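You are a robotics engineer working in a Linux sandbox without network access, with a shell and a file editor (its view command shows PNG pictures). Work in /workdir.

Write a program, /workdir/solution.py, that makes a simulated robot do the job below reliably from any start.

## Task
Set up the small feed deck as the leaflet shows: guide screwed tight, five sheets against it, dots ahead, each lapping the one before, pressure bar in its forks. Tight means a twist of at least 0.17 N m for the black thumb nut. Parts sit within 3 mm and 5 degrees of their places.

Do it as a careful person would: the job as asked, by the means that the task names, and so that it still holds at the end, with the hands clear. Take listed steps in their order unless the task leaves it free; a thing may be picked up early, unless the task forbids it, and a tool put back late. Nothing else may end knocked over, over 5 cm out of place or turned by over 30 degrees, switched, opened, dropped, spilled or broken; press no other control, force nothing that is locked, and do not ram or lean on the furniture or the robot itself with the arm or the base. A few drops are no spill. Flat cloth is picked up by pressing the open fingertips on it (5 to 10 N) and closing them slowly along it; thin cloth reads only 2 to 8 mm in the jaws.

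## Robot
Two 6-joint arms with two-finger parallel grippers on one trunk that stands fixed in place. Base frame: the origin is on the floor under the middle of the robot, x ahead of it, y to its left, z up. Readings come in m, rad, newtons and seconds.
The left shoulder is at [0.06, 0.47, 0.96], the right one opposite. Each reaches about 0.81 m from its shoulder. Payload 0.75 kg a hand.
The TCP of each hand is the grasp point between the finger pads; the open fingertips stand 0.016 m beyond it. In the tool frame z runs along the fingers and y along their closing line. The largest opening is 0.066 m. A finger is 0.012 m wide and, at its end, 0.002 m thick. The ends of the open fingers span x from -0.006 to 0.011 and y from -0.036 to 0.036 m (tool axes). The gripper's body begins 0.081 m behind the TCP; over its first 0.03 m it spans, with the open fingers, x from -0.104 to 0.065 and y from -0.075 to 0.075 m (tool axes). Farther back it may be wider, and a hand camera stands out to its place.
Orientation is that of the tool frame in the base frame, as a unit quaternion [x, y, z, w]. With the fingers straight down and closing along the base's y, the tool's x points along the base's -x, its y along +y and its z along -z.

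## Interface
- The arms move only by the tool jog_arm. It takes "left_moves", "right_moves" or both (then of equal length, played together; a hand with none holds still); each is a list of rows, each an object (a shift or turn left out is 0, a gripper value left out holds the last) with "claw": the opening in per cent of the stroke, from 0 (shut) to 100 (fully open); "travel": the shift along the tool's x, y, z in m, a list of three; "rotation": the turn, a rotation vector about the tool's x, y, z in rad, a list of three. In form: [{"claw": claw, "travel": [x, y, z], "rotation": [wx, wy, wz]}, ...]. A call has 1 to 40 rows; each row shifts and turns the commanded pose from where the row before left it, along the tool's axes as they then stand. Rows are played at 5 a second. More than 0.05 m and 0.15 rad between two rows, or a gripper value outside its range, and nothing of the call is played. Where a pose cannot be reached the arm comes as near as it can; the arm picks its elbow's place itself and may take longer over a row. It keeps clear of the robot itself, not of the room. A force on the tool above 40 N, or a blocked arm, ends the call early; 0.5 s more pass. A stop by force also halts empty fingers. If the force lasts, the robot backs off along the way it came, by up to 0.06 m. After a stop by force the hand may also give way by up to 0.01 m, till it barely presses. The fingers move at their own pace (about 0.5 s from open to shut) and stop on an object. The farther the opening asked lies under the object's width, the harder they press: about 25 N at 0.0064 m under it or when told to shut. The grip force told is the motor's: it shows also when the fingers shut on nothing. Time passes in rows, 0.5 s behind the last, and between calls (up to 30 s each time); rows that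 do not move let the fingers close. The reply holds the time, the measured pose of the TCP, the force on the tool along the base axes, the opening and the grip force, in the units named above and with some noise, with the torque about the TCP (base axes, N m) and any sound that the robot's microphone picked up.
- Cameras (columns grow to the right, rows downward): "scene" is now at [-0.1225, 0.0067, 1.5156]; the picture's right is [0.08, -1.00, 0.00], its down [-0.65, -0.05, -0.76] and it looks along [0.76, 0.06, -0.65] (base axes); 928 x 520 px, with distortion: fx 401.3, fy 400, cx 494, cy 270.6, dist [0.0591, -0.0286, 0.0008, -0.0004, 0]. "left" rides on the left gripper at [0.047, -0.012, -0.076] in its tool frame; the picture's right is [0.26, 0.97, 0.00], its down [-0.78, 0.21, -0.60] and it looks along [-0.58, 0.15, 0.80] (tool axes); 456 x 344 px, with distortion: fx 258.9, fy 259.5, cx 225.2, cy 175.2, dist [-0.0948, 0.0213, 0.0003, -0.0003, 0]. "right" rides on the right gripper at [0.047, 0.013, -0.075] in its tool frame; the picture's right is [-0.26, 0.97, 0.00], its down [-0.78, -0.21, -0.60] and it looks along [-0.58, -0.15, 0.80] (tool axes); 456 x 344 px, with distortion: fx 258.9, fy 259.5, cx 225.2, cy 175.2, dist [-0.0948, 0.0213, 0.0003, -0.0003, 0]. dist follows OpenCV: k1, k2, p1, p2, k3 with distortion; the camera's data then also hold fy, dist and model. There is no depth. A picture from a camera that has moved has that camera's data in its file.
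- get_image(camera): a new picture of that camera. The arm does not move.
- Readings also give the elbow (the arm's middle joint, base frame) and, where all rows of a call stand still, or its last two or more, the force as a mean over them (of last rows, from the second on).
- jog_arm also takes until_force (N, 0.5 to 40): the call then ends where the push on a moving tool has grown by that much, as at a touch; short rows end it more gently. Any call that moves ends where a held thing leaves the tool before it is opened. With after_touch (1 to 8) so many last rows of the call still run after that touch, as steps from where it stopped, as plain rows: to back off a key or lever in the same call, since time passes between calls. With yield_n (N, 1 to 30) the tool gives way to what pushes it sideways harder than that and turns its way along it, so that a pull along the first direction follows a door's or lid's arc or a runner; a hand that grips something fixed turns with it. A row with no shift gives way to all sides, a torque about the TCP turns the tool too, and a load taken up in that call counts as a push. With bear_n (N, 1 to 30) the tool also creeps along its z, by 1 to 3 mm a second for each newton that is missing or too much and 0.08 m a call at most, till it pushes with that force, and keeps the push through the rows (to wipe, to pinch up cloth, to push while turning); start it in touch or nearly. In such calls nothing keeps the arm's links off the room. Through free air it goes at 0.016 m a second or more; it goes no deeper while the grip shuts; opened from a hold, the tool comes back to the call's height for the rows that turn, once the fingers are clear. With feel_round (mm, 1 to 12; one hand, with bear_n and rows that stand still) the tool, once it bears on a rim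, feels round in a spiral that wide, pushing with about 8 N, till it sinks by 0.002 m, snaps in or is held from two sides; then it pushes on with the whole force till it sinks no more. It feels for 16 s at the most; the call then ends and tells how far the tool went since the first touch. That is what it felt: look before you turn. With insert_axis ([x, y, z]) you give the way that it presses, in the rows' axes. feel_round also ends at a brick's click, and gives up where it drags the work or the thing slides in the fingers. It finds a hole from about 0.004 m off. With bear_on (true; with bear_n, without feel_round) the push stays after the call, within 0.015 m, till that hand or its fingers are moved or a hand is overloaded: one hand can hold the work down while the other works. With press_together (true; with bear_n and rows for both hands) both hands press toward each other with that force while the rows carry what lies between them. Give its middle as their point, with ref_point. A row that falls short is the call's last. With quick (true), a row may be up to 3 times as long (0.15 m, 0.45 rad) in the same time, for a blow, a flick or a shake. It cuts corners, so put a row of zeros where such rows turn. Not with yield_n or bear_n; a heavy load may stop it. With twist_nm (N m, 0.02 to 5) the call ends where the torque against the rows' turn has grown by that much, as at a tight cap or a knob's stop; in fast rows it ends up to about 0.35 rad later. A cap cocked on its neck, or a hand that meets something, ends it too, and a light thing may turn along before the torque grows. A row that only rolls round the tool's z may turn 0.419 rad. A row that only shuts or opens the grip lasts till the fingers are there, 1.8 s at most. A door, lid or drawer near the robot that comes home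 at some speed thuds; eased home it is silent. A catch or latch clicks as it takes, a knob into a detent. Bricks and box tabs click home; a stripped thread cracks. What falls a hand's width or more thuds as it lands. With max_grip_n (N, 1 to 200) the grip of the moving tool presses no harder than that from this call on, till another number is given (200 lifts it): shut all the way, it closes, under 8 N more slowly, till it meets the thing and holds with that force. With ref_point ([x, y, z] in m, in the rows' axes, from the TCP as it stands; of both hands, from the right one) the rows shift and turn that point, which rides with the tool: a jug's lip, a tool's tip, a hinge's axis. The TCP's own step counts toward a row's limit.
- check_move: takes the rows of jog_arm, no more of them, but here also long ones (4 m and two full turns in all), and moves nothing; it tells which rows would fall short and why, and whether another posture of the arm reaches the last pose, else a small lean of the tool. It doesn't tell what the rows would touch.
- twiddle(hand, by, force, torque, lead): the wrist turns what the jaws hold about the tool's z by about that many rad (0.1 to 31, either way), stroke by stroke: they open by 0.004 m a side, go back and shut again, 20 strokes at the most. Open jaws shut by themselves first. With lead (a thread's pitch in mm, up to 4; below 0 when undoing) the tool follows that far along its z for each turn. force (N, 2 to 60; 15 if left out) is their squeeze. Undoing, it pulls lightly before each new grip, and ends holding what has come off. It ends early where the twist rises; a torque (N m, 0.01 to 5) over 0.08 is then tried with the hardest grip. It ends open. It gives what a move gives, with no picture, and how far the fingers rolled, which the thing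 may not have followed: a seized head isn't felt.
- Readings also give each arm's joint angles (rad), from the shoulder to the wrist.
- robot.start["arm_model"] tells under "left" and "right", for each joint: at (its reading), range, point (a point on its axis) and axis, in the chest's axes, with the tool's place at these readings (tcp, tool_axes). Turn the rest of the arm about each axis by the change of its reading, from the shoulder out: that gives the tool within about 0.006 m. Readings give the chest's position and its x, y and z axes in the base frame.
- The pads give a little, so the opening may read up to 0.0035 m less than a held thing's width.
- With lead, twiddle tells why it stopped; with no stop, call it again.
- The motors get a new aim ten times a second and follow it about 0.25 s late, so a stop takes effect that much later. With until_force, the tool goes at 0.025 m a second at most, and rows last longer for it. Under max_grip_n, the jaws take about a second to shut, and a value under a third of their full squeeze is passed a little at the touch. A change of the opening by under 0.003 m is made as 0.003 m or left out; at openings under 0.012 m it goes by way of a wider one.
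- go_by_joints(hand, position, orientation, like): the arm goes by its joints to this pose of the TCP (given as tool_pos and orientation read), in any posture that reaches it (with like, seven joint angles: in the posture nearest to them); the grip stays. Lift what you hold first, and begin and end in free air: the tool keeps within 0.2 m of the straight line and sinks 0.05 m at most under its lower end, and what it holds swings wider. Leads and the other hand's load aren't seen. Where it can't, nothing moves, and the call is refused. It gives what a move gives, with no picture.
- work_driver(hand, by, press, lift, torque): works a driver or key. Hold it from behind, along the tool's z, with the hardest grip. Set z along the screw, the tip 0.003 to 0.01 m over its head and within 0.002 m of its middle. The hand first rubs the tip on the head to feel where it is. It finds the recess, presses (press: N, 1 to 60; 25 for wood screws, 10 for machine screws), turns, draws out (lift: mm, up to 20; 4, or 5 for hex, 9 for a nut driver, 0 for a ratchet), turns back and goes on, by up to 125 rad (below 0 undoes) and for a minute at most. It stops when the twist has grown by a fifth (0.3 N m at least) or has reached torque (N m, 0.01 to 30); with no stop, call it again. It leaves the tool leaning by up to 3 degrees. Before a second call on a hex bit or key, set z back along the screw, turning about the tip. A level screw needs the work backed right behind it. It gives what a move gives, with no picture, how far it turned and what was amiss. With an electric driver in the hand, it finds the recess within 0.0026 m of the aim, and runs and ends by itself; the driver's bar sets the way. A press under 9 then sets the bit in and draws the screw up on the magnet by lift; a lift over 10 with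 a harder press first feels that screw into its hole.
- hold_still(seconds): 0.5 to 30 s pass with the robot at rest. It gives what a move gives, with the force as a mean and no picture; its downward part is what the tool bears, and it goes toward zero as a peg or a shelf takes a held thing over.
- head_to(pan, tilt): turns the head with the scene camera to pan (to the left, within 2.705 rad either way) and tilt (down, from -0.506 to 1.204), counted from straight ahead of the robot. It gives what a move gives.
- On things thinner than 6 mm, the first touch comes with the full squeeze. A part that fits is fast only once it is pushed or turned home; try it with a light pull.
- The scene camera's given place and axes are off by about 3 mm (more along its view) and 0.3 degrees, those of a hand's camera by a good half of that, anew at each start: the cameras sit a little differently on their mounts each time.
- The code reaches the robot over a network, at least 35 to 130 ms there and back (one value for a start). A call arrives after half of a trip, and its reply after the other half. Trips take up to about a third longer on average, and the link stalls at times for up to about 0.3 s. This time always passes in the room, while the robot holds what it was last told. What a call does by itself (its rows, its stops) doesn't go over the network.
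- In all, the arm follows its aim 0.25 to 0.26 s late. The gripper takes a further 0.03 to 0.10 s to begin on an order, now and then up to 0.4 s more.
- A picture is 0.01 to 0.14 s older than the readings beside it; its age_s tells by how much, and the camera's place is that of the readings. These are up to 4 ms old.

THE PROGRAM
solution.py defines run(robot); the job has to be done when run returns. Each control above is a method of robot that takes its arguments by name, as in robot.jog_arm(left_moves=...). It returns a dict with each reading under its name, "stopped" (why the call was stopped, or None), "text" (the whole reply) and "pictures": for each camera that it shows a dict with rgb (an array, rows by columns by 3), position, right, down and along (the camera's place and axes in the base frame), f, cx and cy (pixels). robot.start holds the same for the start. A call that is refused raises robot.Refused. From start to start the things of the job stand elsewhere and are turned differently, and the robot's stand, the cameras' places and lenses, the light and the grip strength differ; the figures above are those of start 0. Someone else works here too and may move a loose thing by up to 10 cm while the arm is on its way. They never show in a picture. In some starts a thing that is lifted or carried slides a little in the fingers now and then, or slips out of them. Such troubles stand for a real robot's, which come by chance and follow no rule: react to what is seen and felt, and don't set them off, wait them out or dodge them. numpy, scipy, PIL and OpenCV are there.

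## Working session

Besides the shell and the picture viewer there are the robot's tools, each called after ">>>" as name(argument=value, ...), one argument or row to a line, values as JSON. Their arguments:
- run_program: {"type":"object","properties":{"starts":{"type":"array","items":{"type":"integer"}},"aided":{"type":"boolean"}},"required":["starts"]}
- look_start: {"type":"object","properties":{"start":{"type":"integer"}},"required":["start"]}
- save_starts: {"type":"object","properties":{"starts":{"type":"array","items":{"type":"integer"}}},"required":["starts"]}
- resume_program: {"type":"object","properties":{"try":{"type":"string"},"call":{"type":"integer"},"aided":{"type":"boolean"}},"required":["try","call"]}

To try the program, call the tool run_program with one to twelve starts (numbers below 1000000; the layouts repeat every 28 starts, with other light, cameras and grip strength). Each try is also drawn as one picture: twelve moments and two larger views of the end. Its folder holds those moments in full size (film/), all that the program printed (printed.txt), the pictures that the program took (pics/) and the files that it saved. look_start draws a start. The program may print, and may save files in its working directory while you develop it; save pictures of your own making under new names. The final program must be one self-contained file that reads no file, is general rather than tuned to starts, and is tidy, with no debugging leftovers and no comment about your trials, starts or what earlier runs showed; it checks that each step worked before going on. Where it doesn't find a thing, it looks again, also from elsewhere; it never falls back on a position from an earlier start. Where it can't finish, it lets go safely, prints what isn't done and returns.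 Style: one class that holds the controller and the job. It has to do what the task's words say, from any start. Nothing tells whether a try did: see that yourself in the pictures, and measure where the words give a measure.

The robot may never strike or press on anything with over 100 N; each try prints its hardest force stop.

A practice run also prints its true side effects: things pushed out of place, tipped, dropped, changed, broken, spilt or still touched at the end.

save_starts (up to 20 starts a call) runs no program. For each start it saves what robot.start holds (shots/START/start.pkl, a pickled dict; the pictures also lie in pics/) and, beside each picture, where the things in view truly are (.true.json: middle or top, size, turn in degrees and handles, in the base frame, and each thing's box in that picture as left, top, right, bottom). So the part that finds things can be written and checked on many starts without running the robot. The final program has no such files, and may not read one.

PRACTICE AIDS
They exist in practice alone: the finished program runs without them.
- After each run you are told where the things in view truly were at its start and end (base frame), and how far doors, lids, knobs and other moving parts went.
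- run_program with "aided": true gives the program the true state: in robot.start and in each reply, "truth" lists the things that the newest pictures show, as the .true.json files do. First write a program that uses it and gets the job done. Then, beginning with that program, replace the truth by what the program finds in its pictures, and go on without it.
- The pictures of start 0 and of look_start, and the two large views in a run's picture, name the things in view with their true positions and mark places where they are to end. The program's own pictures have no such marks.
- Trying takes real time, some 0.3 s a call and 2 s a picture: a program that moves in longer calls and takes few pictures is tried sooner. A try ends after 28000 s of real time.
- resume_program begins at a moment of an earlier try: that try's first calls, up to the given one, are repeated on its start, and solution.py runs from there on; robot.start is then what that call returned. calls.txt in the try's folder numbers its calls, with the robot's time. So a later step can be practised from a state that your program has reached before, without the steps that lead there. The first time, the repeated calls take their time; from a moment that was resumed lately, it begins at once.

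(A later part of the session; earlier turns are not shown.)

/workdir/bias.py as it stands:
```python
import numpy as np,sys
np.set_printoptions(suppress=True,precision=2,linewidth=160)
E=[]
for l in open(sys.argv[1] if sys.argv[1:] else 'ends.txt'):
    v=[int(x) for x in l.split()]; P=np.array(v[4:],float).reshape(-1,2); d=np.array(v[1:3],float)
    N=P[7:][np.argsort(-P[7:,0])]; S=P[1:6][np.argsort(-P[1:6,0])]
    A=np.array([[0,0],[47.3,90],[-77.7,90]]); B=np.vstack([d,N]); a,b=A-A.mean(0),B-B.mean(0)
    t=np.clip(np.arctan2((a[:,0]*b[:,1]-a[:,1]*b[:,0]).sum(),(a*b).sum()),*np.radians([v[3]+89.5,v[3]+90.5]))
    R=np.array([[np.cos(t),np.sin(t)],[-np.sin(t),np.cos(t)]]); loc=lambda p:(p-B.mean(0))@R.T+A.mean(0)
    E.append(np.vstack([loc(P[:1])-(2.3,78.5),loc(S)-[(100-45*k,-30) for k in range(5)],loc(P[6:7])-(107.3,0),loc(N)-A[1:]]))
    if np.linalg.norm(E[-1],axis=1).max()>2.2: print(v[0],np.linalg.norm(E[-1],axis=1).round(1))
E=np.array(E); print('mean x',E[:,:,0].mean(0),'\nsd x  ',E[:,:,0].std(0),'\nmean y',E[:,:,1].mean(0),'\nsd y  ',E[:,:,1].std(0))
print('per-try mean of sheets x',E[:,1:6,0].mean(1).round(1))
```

>>> run_program(
  starts=[172,173,174,175,176,177,178,179,180,181,182,183],
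  aided=false,
)

```text
start 172: the program ran to its end; ended at 1097 s after 498 calls; force stops 0; side effects: none; picture: runs/084_start172/film.png
truly, at the start (base frame, m): small feed deck middle [0.451, -0.153, 0.774], turned -90.0 degrees; aluminium guide middle [0.446, -0.348, 0.746], turned -90.0 degrees; small tag sheet middle [0.386, 0.037, 0.746], turned 2.0 degrees; small tag sheet middle [0.386, 0.121, 0.746], turned -1.0 degrees; small tag sheet middle [0.386, 0.205, 0.746], turned 1.0 degrees; small tag sheet middle [0.566, 0.095, 0.746], turned -2.0 degrees; small tag sheet middle [0.566, 0.179, 0.746], turned 1.0 degrees; pressure bar middle [0.476, -0.501, 0.758], turned 0.0 degrees; black thumb nut middle [0.292, -0.312, 0.743], turned 115.0 degrees; black thumb nut middle [0.317, -0.462, 0.743], turned 52.0 degrees; feed deck board middle [0.556, -0.153, 0.742], turned -90.0 degrees; feed deck leaflet middle [0.732, -0.153, 0.869], turned -90.0 degrees
truly, at the end (base frame, m): small feed deck middle [0.451, -0.153, 0.774], turned -90.0 degrees; aluminium guide middle [0.453, -0.075, 0.782], turned -90.0 degrees; small tag sheet middle [0.55, -0.183, 0.778], turned -90.0 degrees; small tag sheet middle [0.416, -0.183, 0.78], turned -90.0 degrees; small tag sheet middle [0.371, -0.183, 0.78], turned -90.0 degrees; small tag sheet middle [0.46, -0.183, 0.78], turned -91.0 degrees; small tag sheet middle [0.505, -0.183, 0.78], turned -90.0 degrees; pressure bar middle [0.558, -0.153, 0.802], turned -90.0 degrees; black thumb nut middle [0.498, -0.063, 0.782], turned 140.0 degrees; black thumb nut middle [0.373, -0.063, 0.782], turned 46.0 degrees; folded red t-shirt middle [0.431, -0.675, 0.761], turned -89.0 degrees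; folded red t-shirt middle [0.43, -0.683, 0.74], turned -91.0 degrees
Setback: the sheet slipped out of the fingers.
The feed deck is set up.

start 173: the program ran to its end; ended at 1020 s after 500 calls; force stops 0; side effects: none; picture: runs/084_start173/film.png
truly, at the start (base frame, m): small feed deck middle [0.477, -0.043, 0.774], turned -90.0 degrees; aluminium guide middle [0.473, -0.238, 0.746], turned -90.0 degrees; small tag sheet middle [0.411, 0.147, 0.746], turned 2.0 degrees; small tag sheet middle [0.411, 0.231, 0.746], turned -1.0 degrees; small tag sheet middle [0.41, 0.315, 0.746], turned 1.0 degrees; small tag sheet middle [0.591, 0.205, 0.746], turned -2.0 degrees; small tag sheet middle [0.59, 0.289, 0.746], turned 1.0 degrees; pressure bar middle [0.504, -0.392, 0.758], turned 0.0 degrees; black thumb nut middle [0.559, -0.307, 0.743], turned -106.0 degrees; black thumb nut middle [0.342, -0.327, 0.743], turned -124.0 degrees; feed deck board middle [0.582, -0.043, 0.742], turned -90.0 degrees
truly, at the end (base frame, m): small feed deck middle [0.477, -0.043, 0.774], turned -90.0 degrees; aluminium guide middle [0.479, 0.036, 0.782], turned -89.0 degrees; small tag sheet middle [0.487, -0.073, 0.78], turned -89.0 degrees; small tag sheet middle [0.442, -0.074, 0.78], turned -89.0 degrees; small tag sheet middle [0.396, -0.073, 0.78], turned -90.0 degrees; small tag sheet middle [0.578, -0.071, 0.778], turned -89.0 degrees; small tag sheet middle [0.532, -0.072, 0.78], turned -90.0 degrees; pressure bar middle [0.584, -0.045, 0.802], turned -90.0 degrees; black thumb nut middle [0.523, 0.047, 0.782], turned -68.0 degrees; black thumb nut middle [0.398, 0.047, 0.782], turned -79.0 degrees; folded red t-shirt middle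 [0.481, -0.575, 0.761], turned -89.0 degrees; folded red t-shirt middle [0.48, -0.583, 0.74], turned -91.0 degrees
Setback: the bar does not lie at its place.
The feed deck is set up.

start 174: the program ran to its end; ended at 1171 s after 530 calls; force stops 0; side effects: none; picture: runs/084_start174/film.png
truly, at the start (base frame, m): small feed deck middle [0.394, -0.141, 0.774], turned -90.0 degrees; aluminium guide middle [0.389, -0.336, 0.746], turned -90.0 degrees; small tag sheet middle [0.328, 0.048, 0.746], turned 2.0 degrees; small tag sheet middle [0.328, 0.132, 0.746], turned -1.0 degrees; small tag sheet middle [0.328, 0.216, 0.746], turned 1.0 degrees; small tag sheet middle [0.508, 0.107, 0.746], turned -2.0 degrees; small tag sheet middle [0.508, 0.191, 0.746], turned 1.0 degrees; pressure bar middle [0.42, -0.49, 0.758], turned 0.0 degrees; black thumb nut middle [0.252, -0.331, 0.743], turned 13.0 degrees; black thumb nut middle [0.495, -0.43, 0.743], turned -151.0 degrees; feed deck board middle [0.499, -0.141, 0.742], turned -90.0 degrees
truly, at the end (base frame, m): small feed deck middle [0.393, -0.142, 0.774], turned -90.0 degrees; aluminium guide middle [0.395, -0.062, 0.782], turned -90.0 degrees; small tag sheet middle [0.494, -0.17, 0.778], turned -90.0 degrees; small tag sheet middle [0.36, -0.173, 0.78], turned -90.0 degrees; small tag sheet middle [0.313, -0.17, 0.78], turned -90.0 degrees; small tag sheet middle [0.449, -0.17, 0.78], turned -90.0 degrees; small tag sheet middle [0.404, -0.172, 0.78], turned -90.0 degrees; pressure bar middle [0.499, -0.142, 0.802], turned -90.0 degrees; black thumb nut middle [0.315, -0.052, 0.782], turned -125.0 degrees; black thumb nut middle [0.44, -0.051, 0.782], turned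 177.0 degrees; folded red t-shirt middle [0.381, -0.675, 0.761], turned -89.0 degrees; folded red t-shirt middle [0.38, -0.683, 0.74], turned -91.0 degrees
Setback: the guide slipped out of the fingers.
Setback: the nut is no longer under the hand.
Setback: the sheet slipped out of the fingers.
The feed deck is set up.

start 175: the program ran to its end; ended at 994 s after 486 calls; force stops 0; side effects: none; picture: runs/084_start175/film.png
truly, at the start (base frame, m): small feed deck middle [0.45, -0.098, 0.774], turned -90.0 degrees; aluminium guide middle [0.445, -0.293, 0.746], turned -90.0 degrees; small tag sheet middle [0.385, 0.091, 0.746], turned 2.0 degrees; small tag sheet middle [0.385, 0.175, 0.746], turned -1.0 degrees; small tag sheet middle [0.385, 0.259, 0.746], turned 1.0 degrees; small tag sheet middle [0.565, 0.15, 0.746], turned -2.0 degrees; small tag sheet middle [0.565, 0.234, 0.746], turned 1.0 degrees; pressure bar middle [0.476, -0.447, 0.758], turned 0.0 degrees; black thumb nut middle [0.36, -0.39, 0.743], turned 77.0 degrees; black thumb nut middle [0.601, -0.354, 0.743], turned 98.0 degrees; feed deck board middle [0.555, -0.098, 0.742], turned -90.0 degrees; feed deck leaflet middle [0.731, -0.098, 0.869], turned -90.0 degrees
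truly, at the end (base frame, m): small feed deck middle [0.45, -0.098, 0.774], turned -90.0 degrees; aluminium guide middle [0.452, -0.021, 0.782], turned -90.0 degrees; small tag sheet middle [0.416, -0.129, 0.78], turned -90.0 degrees; small tag sheet middle [0.46, -0.13, 0.78], turned -89.0 degrees; small tag sheet middle [0.37, -0.13, 0.78], turned -90.0 degrees; small tag sheet middle [0.505, -0.128, 0.78], turned -90.0 degrees; small tag sheet middle [0.551, -0.128, 0.778], turned -90.0 degrees; pressure bar middle [0.556, -0.098, 0.802], turned -90.0 degrees; black thumb nut middle [0.372, -0.008, 0.782], turned 70.0 degrees; black thumb nut middle [0.497, -0.008, 0.782], turned 137.0 degrees; folded red t-shirt middle [0.431, -0.625, 0.761], turned -89.0 degrees; folded red t-shirt middle [0.43, -0.633, 0.74], turned -91.0 degrees
The feed deck is set up.

start 176: the program ran to its end; ended at 933 s after 439 calls; force stops 0; side effects: none; picture: runs/084_start176/film.png
truly, at the start (base frame, m): small feed deck middle [0.402, 0.057, 0.774], turned -89.0 degrees; aluminium guide middle [0.401, -0.138, 0.746], turned -89.0 degrees; small tag sheet middle [0.334, 0.246, 0.746], turned 3.0 degrees; small tag sheet middle [0.332, 0.33, 0.746], turned 0.0 degrees; small tag sheet middle [0.33, 0.413, 0.746], turned 2.0 degrees; small tag sheet middle [0.512, 0.307, 0.746], turned -1.0 degrees; small tag sheet middle [0.511, 0.391, 0.746], turned 2.0 degrees; pressure bar middle [0.434, -0.291, 0.758], turned 1.0 degrees; black thumb nut middle [0.285, -0.264, 0.743], turned -90.0 degrees; black thumb nut middle [0.495, -0.201, 0.743], turned -26.0 degrees; feed deck board middle [0.507, 0.059, 0.742], turned -89.0 degrees; feed deck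 leaflet middle [0.683, 0.062, 0.869], turned -89.0 degrees
truly, at the end (base frame, m): small feed deck middle [0.402, 0.057, 0.774], turned -89.0 degrees; aluminium guide middle [0.403, 0.136, 0.782], turned -89.0 degrees; small tag sheet middle [0.323, 0.026, 0.78], turned -89.0 degrees; small tag sheet middle [0.367, 0.027, 0.78], turned -89.0 degrees; small tag sheet middle [0.413, 0.028, 0.78], turned -89.0 degrees; small tag sheet middle [0.503, 0.029, 0.778], turned -89.0 degrees; small tag sheet middle [0.457, 0.028, 0.78], turned -89.0 degrees; pressure bar middle [0.509, 0.058, 0.802], turned -89.0 degrees; black thumb nut middle [0.447, 0.148, 0.782], turned -94.0 degrees; black thumb nut middle [0.322, 0.146, 0.782], turned 30.0 degrees; folded red t-shirt middle [0.381, -0.475, 0.761], turned -89.0 degrees; folded red t-shirt middle [0.38, -0.483, 0.74], turned -91.0 degrees
The feed deck is set up.

start 177: the program ran to its end; ended at 975 s after 428 calls; force stops 0; side effects: none; picture: runs/084_start177/film.png
truly, at the start (base frame, m): small feed deck middle [0.385, -0.095, 0.774], turned -89.0 degrees; aluminium guide middle [0.385, -0.29, 0.746], turned -89.0 degrees; small tag sheet middle [0.315, 0.093, 0.746], turned 3.0 degrees; small tag sheet middle [0.313, 0.177, 0.746], turned 0.0 degrees; small tag sheet middle [0.31, 0.261, 0.746], turned 2.0 degrees; small tag sheet middle [0.493, 0.156, 0.746], turned -1.0 degrees; small tag sheet middle [0.491, 0.24, 0.746], turned 2.0 degrees; pressure bar middle [0.418, -0.443, 0.758], turned 1.0 degrees; black thumb nut middle [0.409, -0.384, 0.743], turned 37.0 degrees; black thumb nut middle [0.247, -0.295, 0.743], turned 6.0 degrees; feed deck board middle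 [0.489, -0.092, 0.742], turned -89.0 degrees; feed deck leaflet middle [0.665, -0.088, 0.869], turned -89.0 degrees
truly, at the end (base frame, m): small feed deck middle [0.384, -0.095, 0.774], turned -89.0 degrees; aluminium guide middle [0.385, -0.016, 0.782], turned -88.0 degrees; small tag sheet middle [0.485, -0.123, 0.778], turned -89.0 degrees; small tag sheet middle [0.35, -0.126, 0.78], turned -88.0 degrees; small tag sheet middle [0.305, -0.127, 0.78], turned -89.0 degrees; small tag sheet middle [0.441, -0.125, 0.78], turned -88.0 degrees; small tag sheet middle [0.395, -0.126, 0.78], turned -88.0 degrees; pressure bar middle [0.492, -0.092, 0.802], turned -89.0 degrees; black thumb nut middle [0.429, -0.004, 0.782], turned 55.0 degrees; black thumb nut middle [0.304, -0.007, 0.782], turned 1.0 degrees; folded red t-shirt middle [0.381, -0.625, 0.761], turned -89.0 degrees; folded red t-shirt middle [0.38, -0.633, 0.74], turned -91.0 degrees
The feed deck is set up.

start 178: the program ran to its end; ended at 1071 s after 471 calls; force stops 0; side effects: none; picture: runs/084_start178/film.png
truly, at the start (base frame, m): small feed deck middle [0.377, -0.1, 0.774], turned -90.0 degrees; aluminium guide middle [0.372, -0.295, 0.746], turned -90.0 degrees; small tag sheet middle [0.312, 0.09, 0.746], turned 2.0 degrees; small tag sheet middle [0.312, 0.174, 0.746], turned -1.0 degrees; small tag sheet middle [0.312, 0.258, 0.746], turned 1.0 degrees; small tag sheet middle [0.492, 0.148, 0.746], turned -2.0 degrees; small tag sheet middle [0.492, 0.232, 0.746], turned 1.0 degrees; pressure bar middle [0.402, -0.449, 0.758], turned 0.0 degrees; black thumb nut middle [0.233, -0.258, 0.743], turned 98.0 degrees; black thumb nut middle [0.512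, -0.304, 0.743], turned -109.0 degrees; feed deck board middle [0.482, -0.1, 0.742], turned -90.0 degrees; feed deck leaflet middle [0.658, -0.1, 0.869], turned -90.0 degrees
truly, at the end (base frame, m): small feed deck middle [0.377, -0.1, 0.774], turned -90.0 degrees; aluminium guide middle [0.38, -0.021, 0.782], turned -90.0 degrees; small tag sheet middle [0.477, -0.129, 0.778], turned -90.0 degrees; small tag sheet middle [0.343, -0.13, 0.78], turned -90.0 degrees; small tag sheet middle [0.297, -0.129, 0.78], turned -90.0 degrees; small tag sheet middle [0.432, -0.129, 0.78], turned -90.0 degrees; small tag sheet middle [0.387, -0.129, 0.78], turned -89.0 degrees; pressure bar middle [0.484, -0.099, 0.802], turned -90.0 degrees; black thumb nut middle [0.299, -0.01, 0.782], turned -8.0 degrees; black thumb nut middle [0.424, -0.01, 0.782], turned -80.0 degrees; folded red t-shirt middle [0.381, -0.625, 0.761], turned -89.0 degrees; folded red t-shirt middle [0.38, -0.633, 0.74], turned -91.0 degrees
Setback: the nut is not where it should be.
Setback: the nut slipped out of the fingers.
Setback: the right hand does not get where it should.
The feed deck is set up.

start 179: the program ran to its end; ended at 1062 s after 490 calls; force stops 0; side effects: none; picture: runs/084_start179/film.png
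truly, at the start (base frame, m): small feed deck middle [0.447, -0.047, 0.774], turned -90.0 degrees; aluminium guide middle [0.442, -0.242, 0.746], turned -90.0 degrees; small tag sheet middle [0.383, 0.143, 0.746], turned 2.0 degrees; small tag sheet middle [0.383, 0.227, 0.746], turned -1.0 degrees; small tag sheet middle [0.383, 0.311, 0.746], turned 1.0 degrees; small tag sheet middle [0.563, 0.201, 0.746], turned -2.0 degrees; small tag sheet middle [0.563, 0.285, 0.746], turned 1.0 degrees; pressure bar middle [0.472, -0.396, 0.758], turned 0.0 degrees; black thumb nut middle [0.29, -0.227, 0.743], turned 148.0 degrees; black thumb nut middle [0.539, -0.34, 0.743], turned 134.0 degrees; feed deck board middle [0.552, -0.047, 0.742], turned -90.0 degrees; feed deck leaflet middle [0.728, -0.047, 0.869], turned -90.0 degrees
truly, at the end (base frame, m): small feed deck middle [0.447, -0.047, 0.774], turned -90.0 degrees; aluminium guide middle [0.449, 0.032, 0.782], turned -89.0 degrees; small tag sheet middle [0.456, -0.075, 0.78], turned -90.0 degrees; small tag sheet middle [0.411, -0.076, 0.78], turned -90.0 degrees; small tag sheet middle [0.367, -0.076, 0.78], turned -90.0 degrees; small tag sheet middle [0.547, -0.075, 0.778], turned -90.0 degrees; small tag sheet middle [0.501, -0.076, 0.78], turned -90.0 degrees; pressure bar middle [0.553, -0.047, 0.802], turned -90.0 degrees; black thumb nut middle [0.369, 0.044, 0.782], turned -177.0 degrees; black thumb nut middle [0.494, 0.043, 0.782], turned -174.0 degrees; folded red t-shirt middle [0.431, -0.575, 0.761], turned -89.0 degrees; folded red t-shirt middle [0.43, -0.583, 0.74], turned -91.0 degrees
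Setback: the sheet slipped out of the fingers.
The feed deck is set up.

start 180: the program ran to its end; ended at 1464 s after 853 calls; force stops 0; side effects: none; picture: runs/084_start180/film.png
truly, at the start (base frame, m): small feed deck middle [0.575, -0.1, 0.774], turned -89.0 degrees; aluminium guide middle [0.572, -0.295, 0.746], turned -89.0 degrees; small tag sheet middle [0.509, 0.089, 0.746], turned 3.0 degrees; small tag sheet middle [0.508, 0.173, 0.746], turned 0.0 degrees; small tag sheet middle [0.507, 0.257, 0.746], turned 2.0 degrees; small tag sheet middle [0.688, 0.149, 0.746], turned -1.0 degrees; small tag sheet middle [0.687, 0.233, 0.746], turned 2.0 degrees; pressure bar middle [0.604, -0.449, 0.758], turned 1.0 degrees; black thumb nut middle [0.426, -0.425, 0.743], turned -171.0 degrees; black thumb nut middle [0.556, -0.397, 0.743], turned -51.0 degrees; feed deck board middle [0.68, -0.099, 0.742], turned -89.0 degrees
truly, at the end (base frame, m): small feed deck middle [0.575, -0.1, 0.774], turned -89.0 degrees; aluminium guide middle [0.577, -0.022, 0.782], turned -89.0 degrees; small tag sheet middle [0.586, -0.13, 0.78], turned -89.0 degrees; small tag sheet middle [0.676, -0.129, 0.778], turned -90.0 degrees; small tag sheet middle [0.496, -0.131, 0.78], turned -90.0 degrees; small tag sheet middle [0.541, -0.13, 0.78], turned -90.0 degrees; small tag sheet middle [0.631, -0.13, 0.78], turned -89.0 degrees; pressure bar middle [0.681, -0.098, 0.802], turned -89.0 degrees; black thumb nut middle [0.497, -0.011, 0.782], turned -116.0 degrees; black thumb nut middle [0.622, -0.01, 0.782], turned -64.0 degrees; folded red t-shirt middle [0.531, -0.625, 0.761], turned -89.0 degrees; folded red t-shirt middle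 [0.53, -0.633, 0.74], turned -91.0 degrees
Setback: the right hand does not get where it should.
Setback: the sheet slipped out of the fingers.
The feed deck is set up.

start 181: the program ran to its end; ended at 1141 s after 536 calls; force stops 0; side effects: none; picture: runs/084_start181/film.png
truly, at the start (base frame, m): small feed deck middle [0.453, 0.004, 0.774], turned -91.0 degrees; aluminium guide middle [0.445, -0.191, 0.746], turned -91.0 degrees; small tag sheet middle [0.39, 0.195, 0.746], turned 1.0 degrees; small tag sheet middle [0.392, 0.279, 0.746], turned -2.0 degrees; small tag sheet middle [0.393, 0.363, 0.746], turned 0.0 degrees; small tag sheet middle [0.571, 0.25, 0.746], turned -3.0 degrees; small tag sheet middle [0.572, 0.334, 0.746], turned 0.0 degrees; pressure bar middle [0.473, -0.345, 0.758], turned -1.0 degrees; black thumb nut middle [0.328, -0.291, 0.743], turned 69.0 degrees; black thumb nut middle [0.547, -0.271, 0.743], turned -123.0 degrees; feed deck board middle [0.558, 0.002, 0.742], turned -91.0 degrees; feed deck leaflet middle [0.734, 0.0, 0.869], turned -91.0 degrees
truly, at the end (base frame, m): small feed deck middle [0.452, 0.004, 0.774], turned -91.0 degrees; aluminium guide middle [0.455, 0.083, 0.782], turned -91.0 degrees; small tag sheet middle [0.506, -0.027, 0.78], turned -91.0 degrees; small tag sheet middle [0.371, -0.024, 0.78], turned -90.0 degrees; small tag sheet middle [0.416, -0.026, 0.78], turned -90.0 degrees; small tag sheet middle [0.551, -0.026, 0.778], turned -91.0 degrees; small tag sheet middle [0.461, -0.027, 0.78], turned -90.0 degrees; pressure bar middle [0.56, 0.003, 0.802], turned -91.0 degrees; black thumb nut middle [0.375, 0.095, 0.782], turned 130.0 degrees; black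 thumb nut middle [0.5, 0.094, 0.782], turned -55.0 degrees; folded red t-shirt middle [0.431, -0.525, 0.761], turned -89.0 degrees; folded red t-shirt middle [0.43, -0.533, 0.74], turned -91.0 degrees
Setback: the guide is not where it should be.
Setback: the nut sits askew in the fingers.
Setback: the sheet slipped out of the fingers.
The feed deck is set up.

start 182: the program ran to its end; ended at 1045 s after 522 calls; force stops 0; side effects: none; picture: runs/084_start182/film.png
truly, at the start (base frame, m): small feed deck middle [0.476, -0.095, 0.774], turned -90.0 degrees; aluminium guide middle [0.47, -0.29, 0.746], turned -90.0 degrees; small tag sheet middle [0.412, 0.095, 0.746], turned 2.0 degrees; small tag sheet middle [0.413, 0.179, 0.746], turned -1.0 degrees; small tag sheet middle [0.413, 0.263, 0.746], turned 1.0 degrees; small tag sheet middle [0.593, 0.152, 0.746], turned -2.0 degrees; small tag sheet middle [0.593, 0.236, 0.746], turned 1.0 degrees; pressure bar middle [0.499, -0.444, 0.758], turned 0.0 degrees; black thumb nut middle [0.589, -0.379, 0.743], turned 115.0 degrees; black thumb nut middle [0.528, -0.383, 0.743], turned -7.0 degrees; feed deck board middle [0.581, -0.096, 0.742], turned -90.0 degrees
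truly, at the end (base frame, m): small feed deck middle [0.476, -0.095, 0.774], turned -90.0 degrees; aluminium guide middle [0.479, -0.017, 0.782], turned -90.0 degrees; small tag sheet middle [0.441, -0.124, 0.78], turned -90.0 degrees; small tag sheet middle [0.577, -0.125, 0.778], turned -90.0 degrees; small tag sheet middle [0.397, -0.124, 0.78], turned -90.0 degrees; small tag sheet middle [0.532, -0.125, 0.78], turned -90.0 degrees; small tag sheet middle [0.486, -0.125, 0.78], turned -90.0 degrees; pressure bar middle [0.583, -0.095, 0.802], turned -90.0 degrees; black thumb nut middle [0.524, -0.005, 0.782], turned 139.0 degrees; black thumb nut middle [0.399, -0.004, 0.782], turned -12.0 degrees; folded red t-shirt middle [0.481, -0.625, 0.761], turned -89.0 degrees; folded red t-shirt middle [0.48, -0.633, 0.74], turned -91.0 degrees
The feed deck is set up.

start 183: the program ran to its end; ended at 1061 s after 522 calls; force stops 0; side effects: none; picture: runs/084_start183/film.png
truly, at the start (base frame, m): small feed deck middle [0.377, 0.05, 0.774], turned -90.0 degrees; aluminium guide middle [0.372, -0.145, 0.746], turned -90.0 degrees; small tag sheet middle [0.312, 0.24, 0.746], turned 2.0 degrees; small tag sheet middle [0.312, 0.324, 0.746], turned -1.0 degrees; small tag sheet middle [0.312, 0.408, 0.746], turned 1.0 degrees; small tag sheet middle [0.492, 0.298, 0.746], turned -2.0 degrees; small tag sheet middle [0.492, 0.382, 0.746], turned 1.0 degrees; pressure bar middle [0.402, -0.299, 0.758], turned 0.0 degrees; black thumb nut middle [0.455, -0.213, 0.743], turned -162.0 degrees; black thumb nut middle [0.213, -0.151, 0.743], turned 168.0 degrees; feed deck board middle [0.482, 0.05, 0.742], turned -90.0 degrees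; feed deck leaflet middle [0.658, 0.05, 0.869], turned -90.0 degrees
truly, at the end (base frame, m): small feed deck middle [0.377, 0.05, 0.774], turned -90.0 degrees; aluminium guide middle [0.379, 0.128, 0.782], turned -90.0 degrees; small tag sheet middle [0.34, 0.02, 0.78], turned -90.0 degrees; small tag sheet middle [0.386, 0.02, 0.78], turned -90.0 degrees; small tag sheet middle [0.296, 0.02, 0.78], turned -90.0 degrees; small tag sheet middle [0.476, 0.02, 0.778], turned -90.0 degrees; small tag sheet middle [0.431, 0.02, 0.78], turned -90.0 degrees; pressure bar middle [0.484, 0.05, 0.802], turned -90.0 degrees; black thumb nut middle [0.424, 0.14, 0.782], turned -167.0 degrees; black thumb nut middle [0.299, 0.14, 0.782], turned 83.0 degrees; folded red t-shirt middle [0.381, -0.475, 0.761], turned -89.0 degrees; folded red t-shirt middle [0.38, -0.483, 0.74], turned -91.0 degrees
Setback: the nut slipped out of the fingers.
Setback: the sheet slipped out of the fingers.
The feed deck is set up.
```

```bash
cd /workdir && cat > ends84.txt <<'E'
172 451 -153 -90 453 -75 550 -183 416 -183 371 -183 460 -183 505 -183 558 -153 498 -63 373 -63
173 477 -43 -90 479 36 487 -73 442 -74 396 -73 578 -71 532 -72 584 -45 523 47 398 47
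174 393 -142 -90 395 -62 494 -170 360 -173 313 -170 449 -170 404 -172 499 -142 315 -52 440 -51
175 450 -98 -90 452 -21 416 -129 460 -130 370 -130 505 -128 551 -128 556 -98 372 -8 497 -8
176 402 57 -89 403 136 323 26 367 27 413 28 503 29 457 28 509 58 447 148 322 146
177 384 -95 -89 385 -16 485 -123 350 -126 305 -127 441 -125 395 -126 492 -92 429 -4 304 -7
178 377 -100 -90 380 -21 477 -129 343 -130 297 -129 432 -129 387 -129 484 -99 299 -10 424 -10
179 447 -47 -90 449 32 456 -75 411 -76 367 -76 547 -75 501 -76 553 -47 369 44 494 43
180 575 -100 -89 577 -22 586 -130 676 -129 496 -131 541 -130 631 -130 681 -98 497 -11 622 -10
181 452 4 -91 455 83 506 -27 371 -24 416 -26 551 -26 461 -27 560 3 375 95 500 94
182 476 -95 -90 479 -17 441 -124 577 -125 397 -124 532 -125 486 -125 583 -95 524 -5 399 -4
183 377 50 -90 379 128 340 20 386 20 296 20 476 20 431 20 484 50 424 140 299 140
E
sed 's/max()>2.2/max()>-1/' bias.py > /tmp/bias_all.py; python3 /tmp/bias_all.py ends84.txt; cat ends84.txt >> ends.txt; ls runs/084_start180; cat runs/084_start180/printed.txt; grep -c . runs/084_start180/calls.txt
```

```text
172 [0.5 0.9 0.9 0.9 0.1 0.1 0.2 0.1 0.1]
173 [0.8 1.9 0.7 0.4 0.9 0.8 2.7 0.4 0.5]
174 [1.1 1.3 1.5 0.8 2.1 2.1 1.7 0.4 0.1]
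175 [1.5 1.1 0.1 2.  1.4 1.9 1.2 0.1 0.1]
176 [0.7 0.8 0.4 1.  0.5 0.8 1.3 0.2 0.4]
177 [0.9 0.5 1.9 1.2 0.3 0.3 0.9 0.1 0. ]
178 [1.  0.9 0.9 1.  1.1 1.1 0.9 0.1 0.1]
179 [0.3 2.1 1.  1.8 0.7 0.7 0.9 0.2 0.5]
180 [0.3 0.6 0.5 0.4 0.7 0.4 2.1 0.2 0.2]
181 [0.3 0.9 1.  1.3 0.9 1.3 0.8 0.2 0.1]
182 [0.7 1.4 1.3 0.3 0.5 1.3 0.7 0.1 0.1]
183 [0.5 0.9 0.9 0.9 1.9 0.9 0.2 0.1 0.1]
mean x [ 0.23  0.33  0.08 -0.    0.16  0.08 -0.34 -0.06 -0.06] 
sd x   [0.37 0.77 0.73 0.57 0.9  0.61 0.76 0.11 0.11] 
mean y [-0.03  0.48  0.09 -0.15 -0.13  0.31 -0.21 -0.04  0.14] 
sd y   [0.68 0.72 0.72 0.97 0.6  0.89 1.02 0.17 0.15]
per-try mean of sheets x [-0.5  0.3  0.7  0.5  0.4  0.5  0.3 -0.1  0.4 -0.7  0.9 -1.1]
calls.txt
film
film.png
pics
printed.txt
solution.py
Setback: the right hand does not get where it should.
Setback: the sheet slipped out of the fingers.
The feed deck is set up.
853
```

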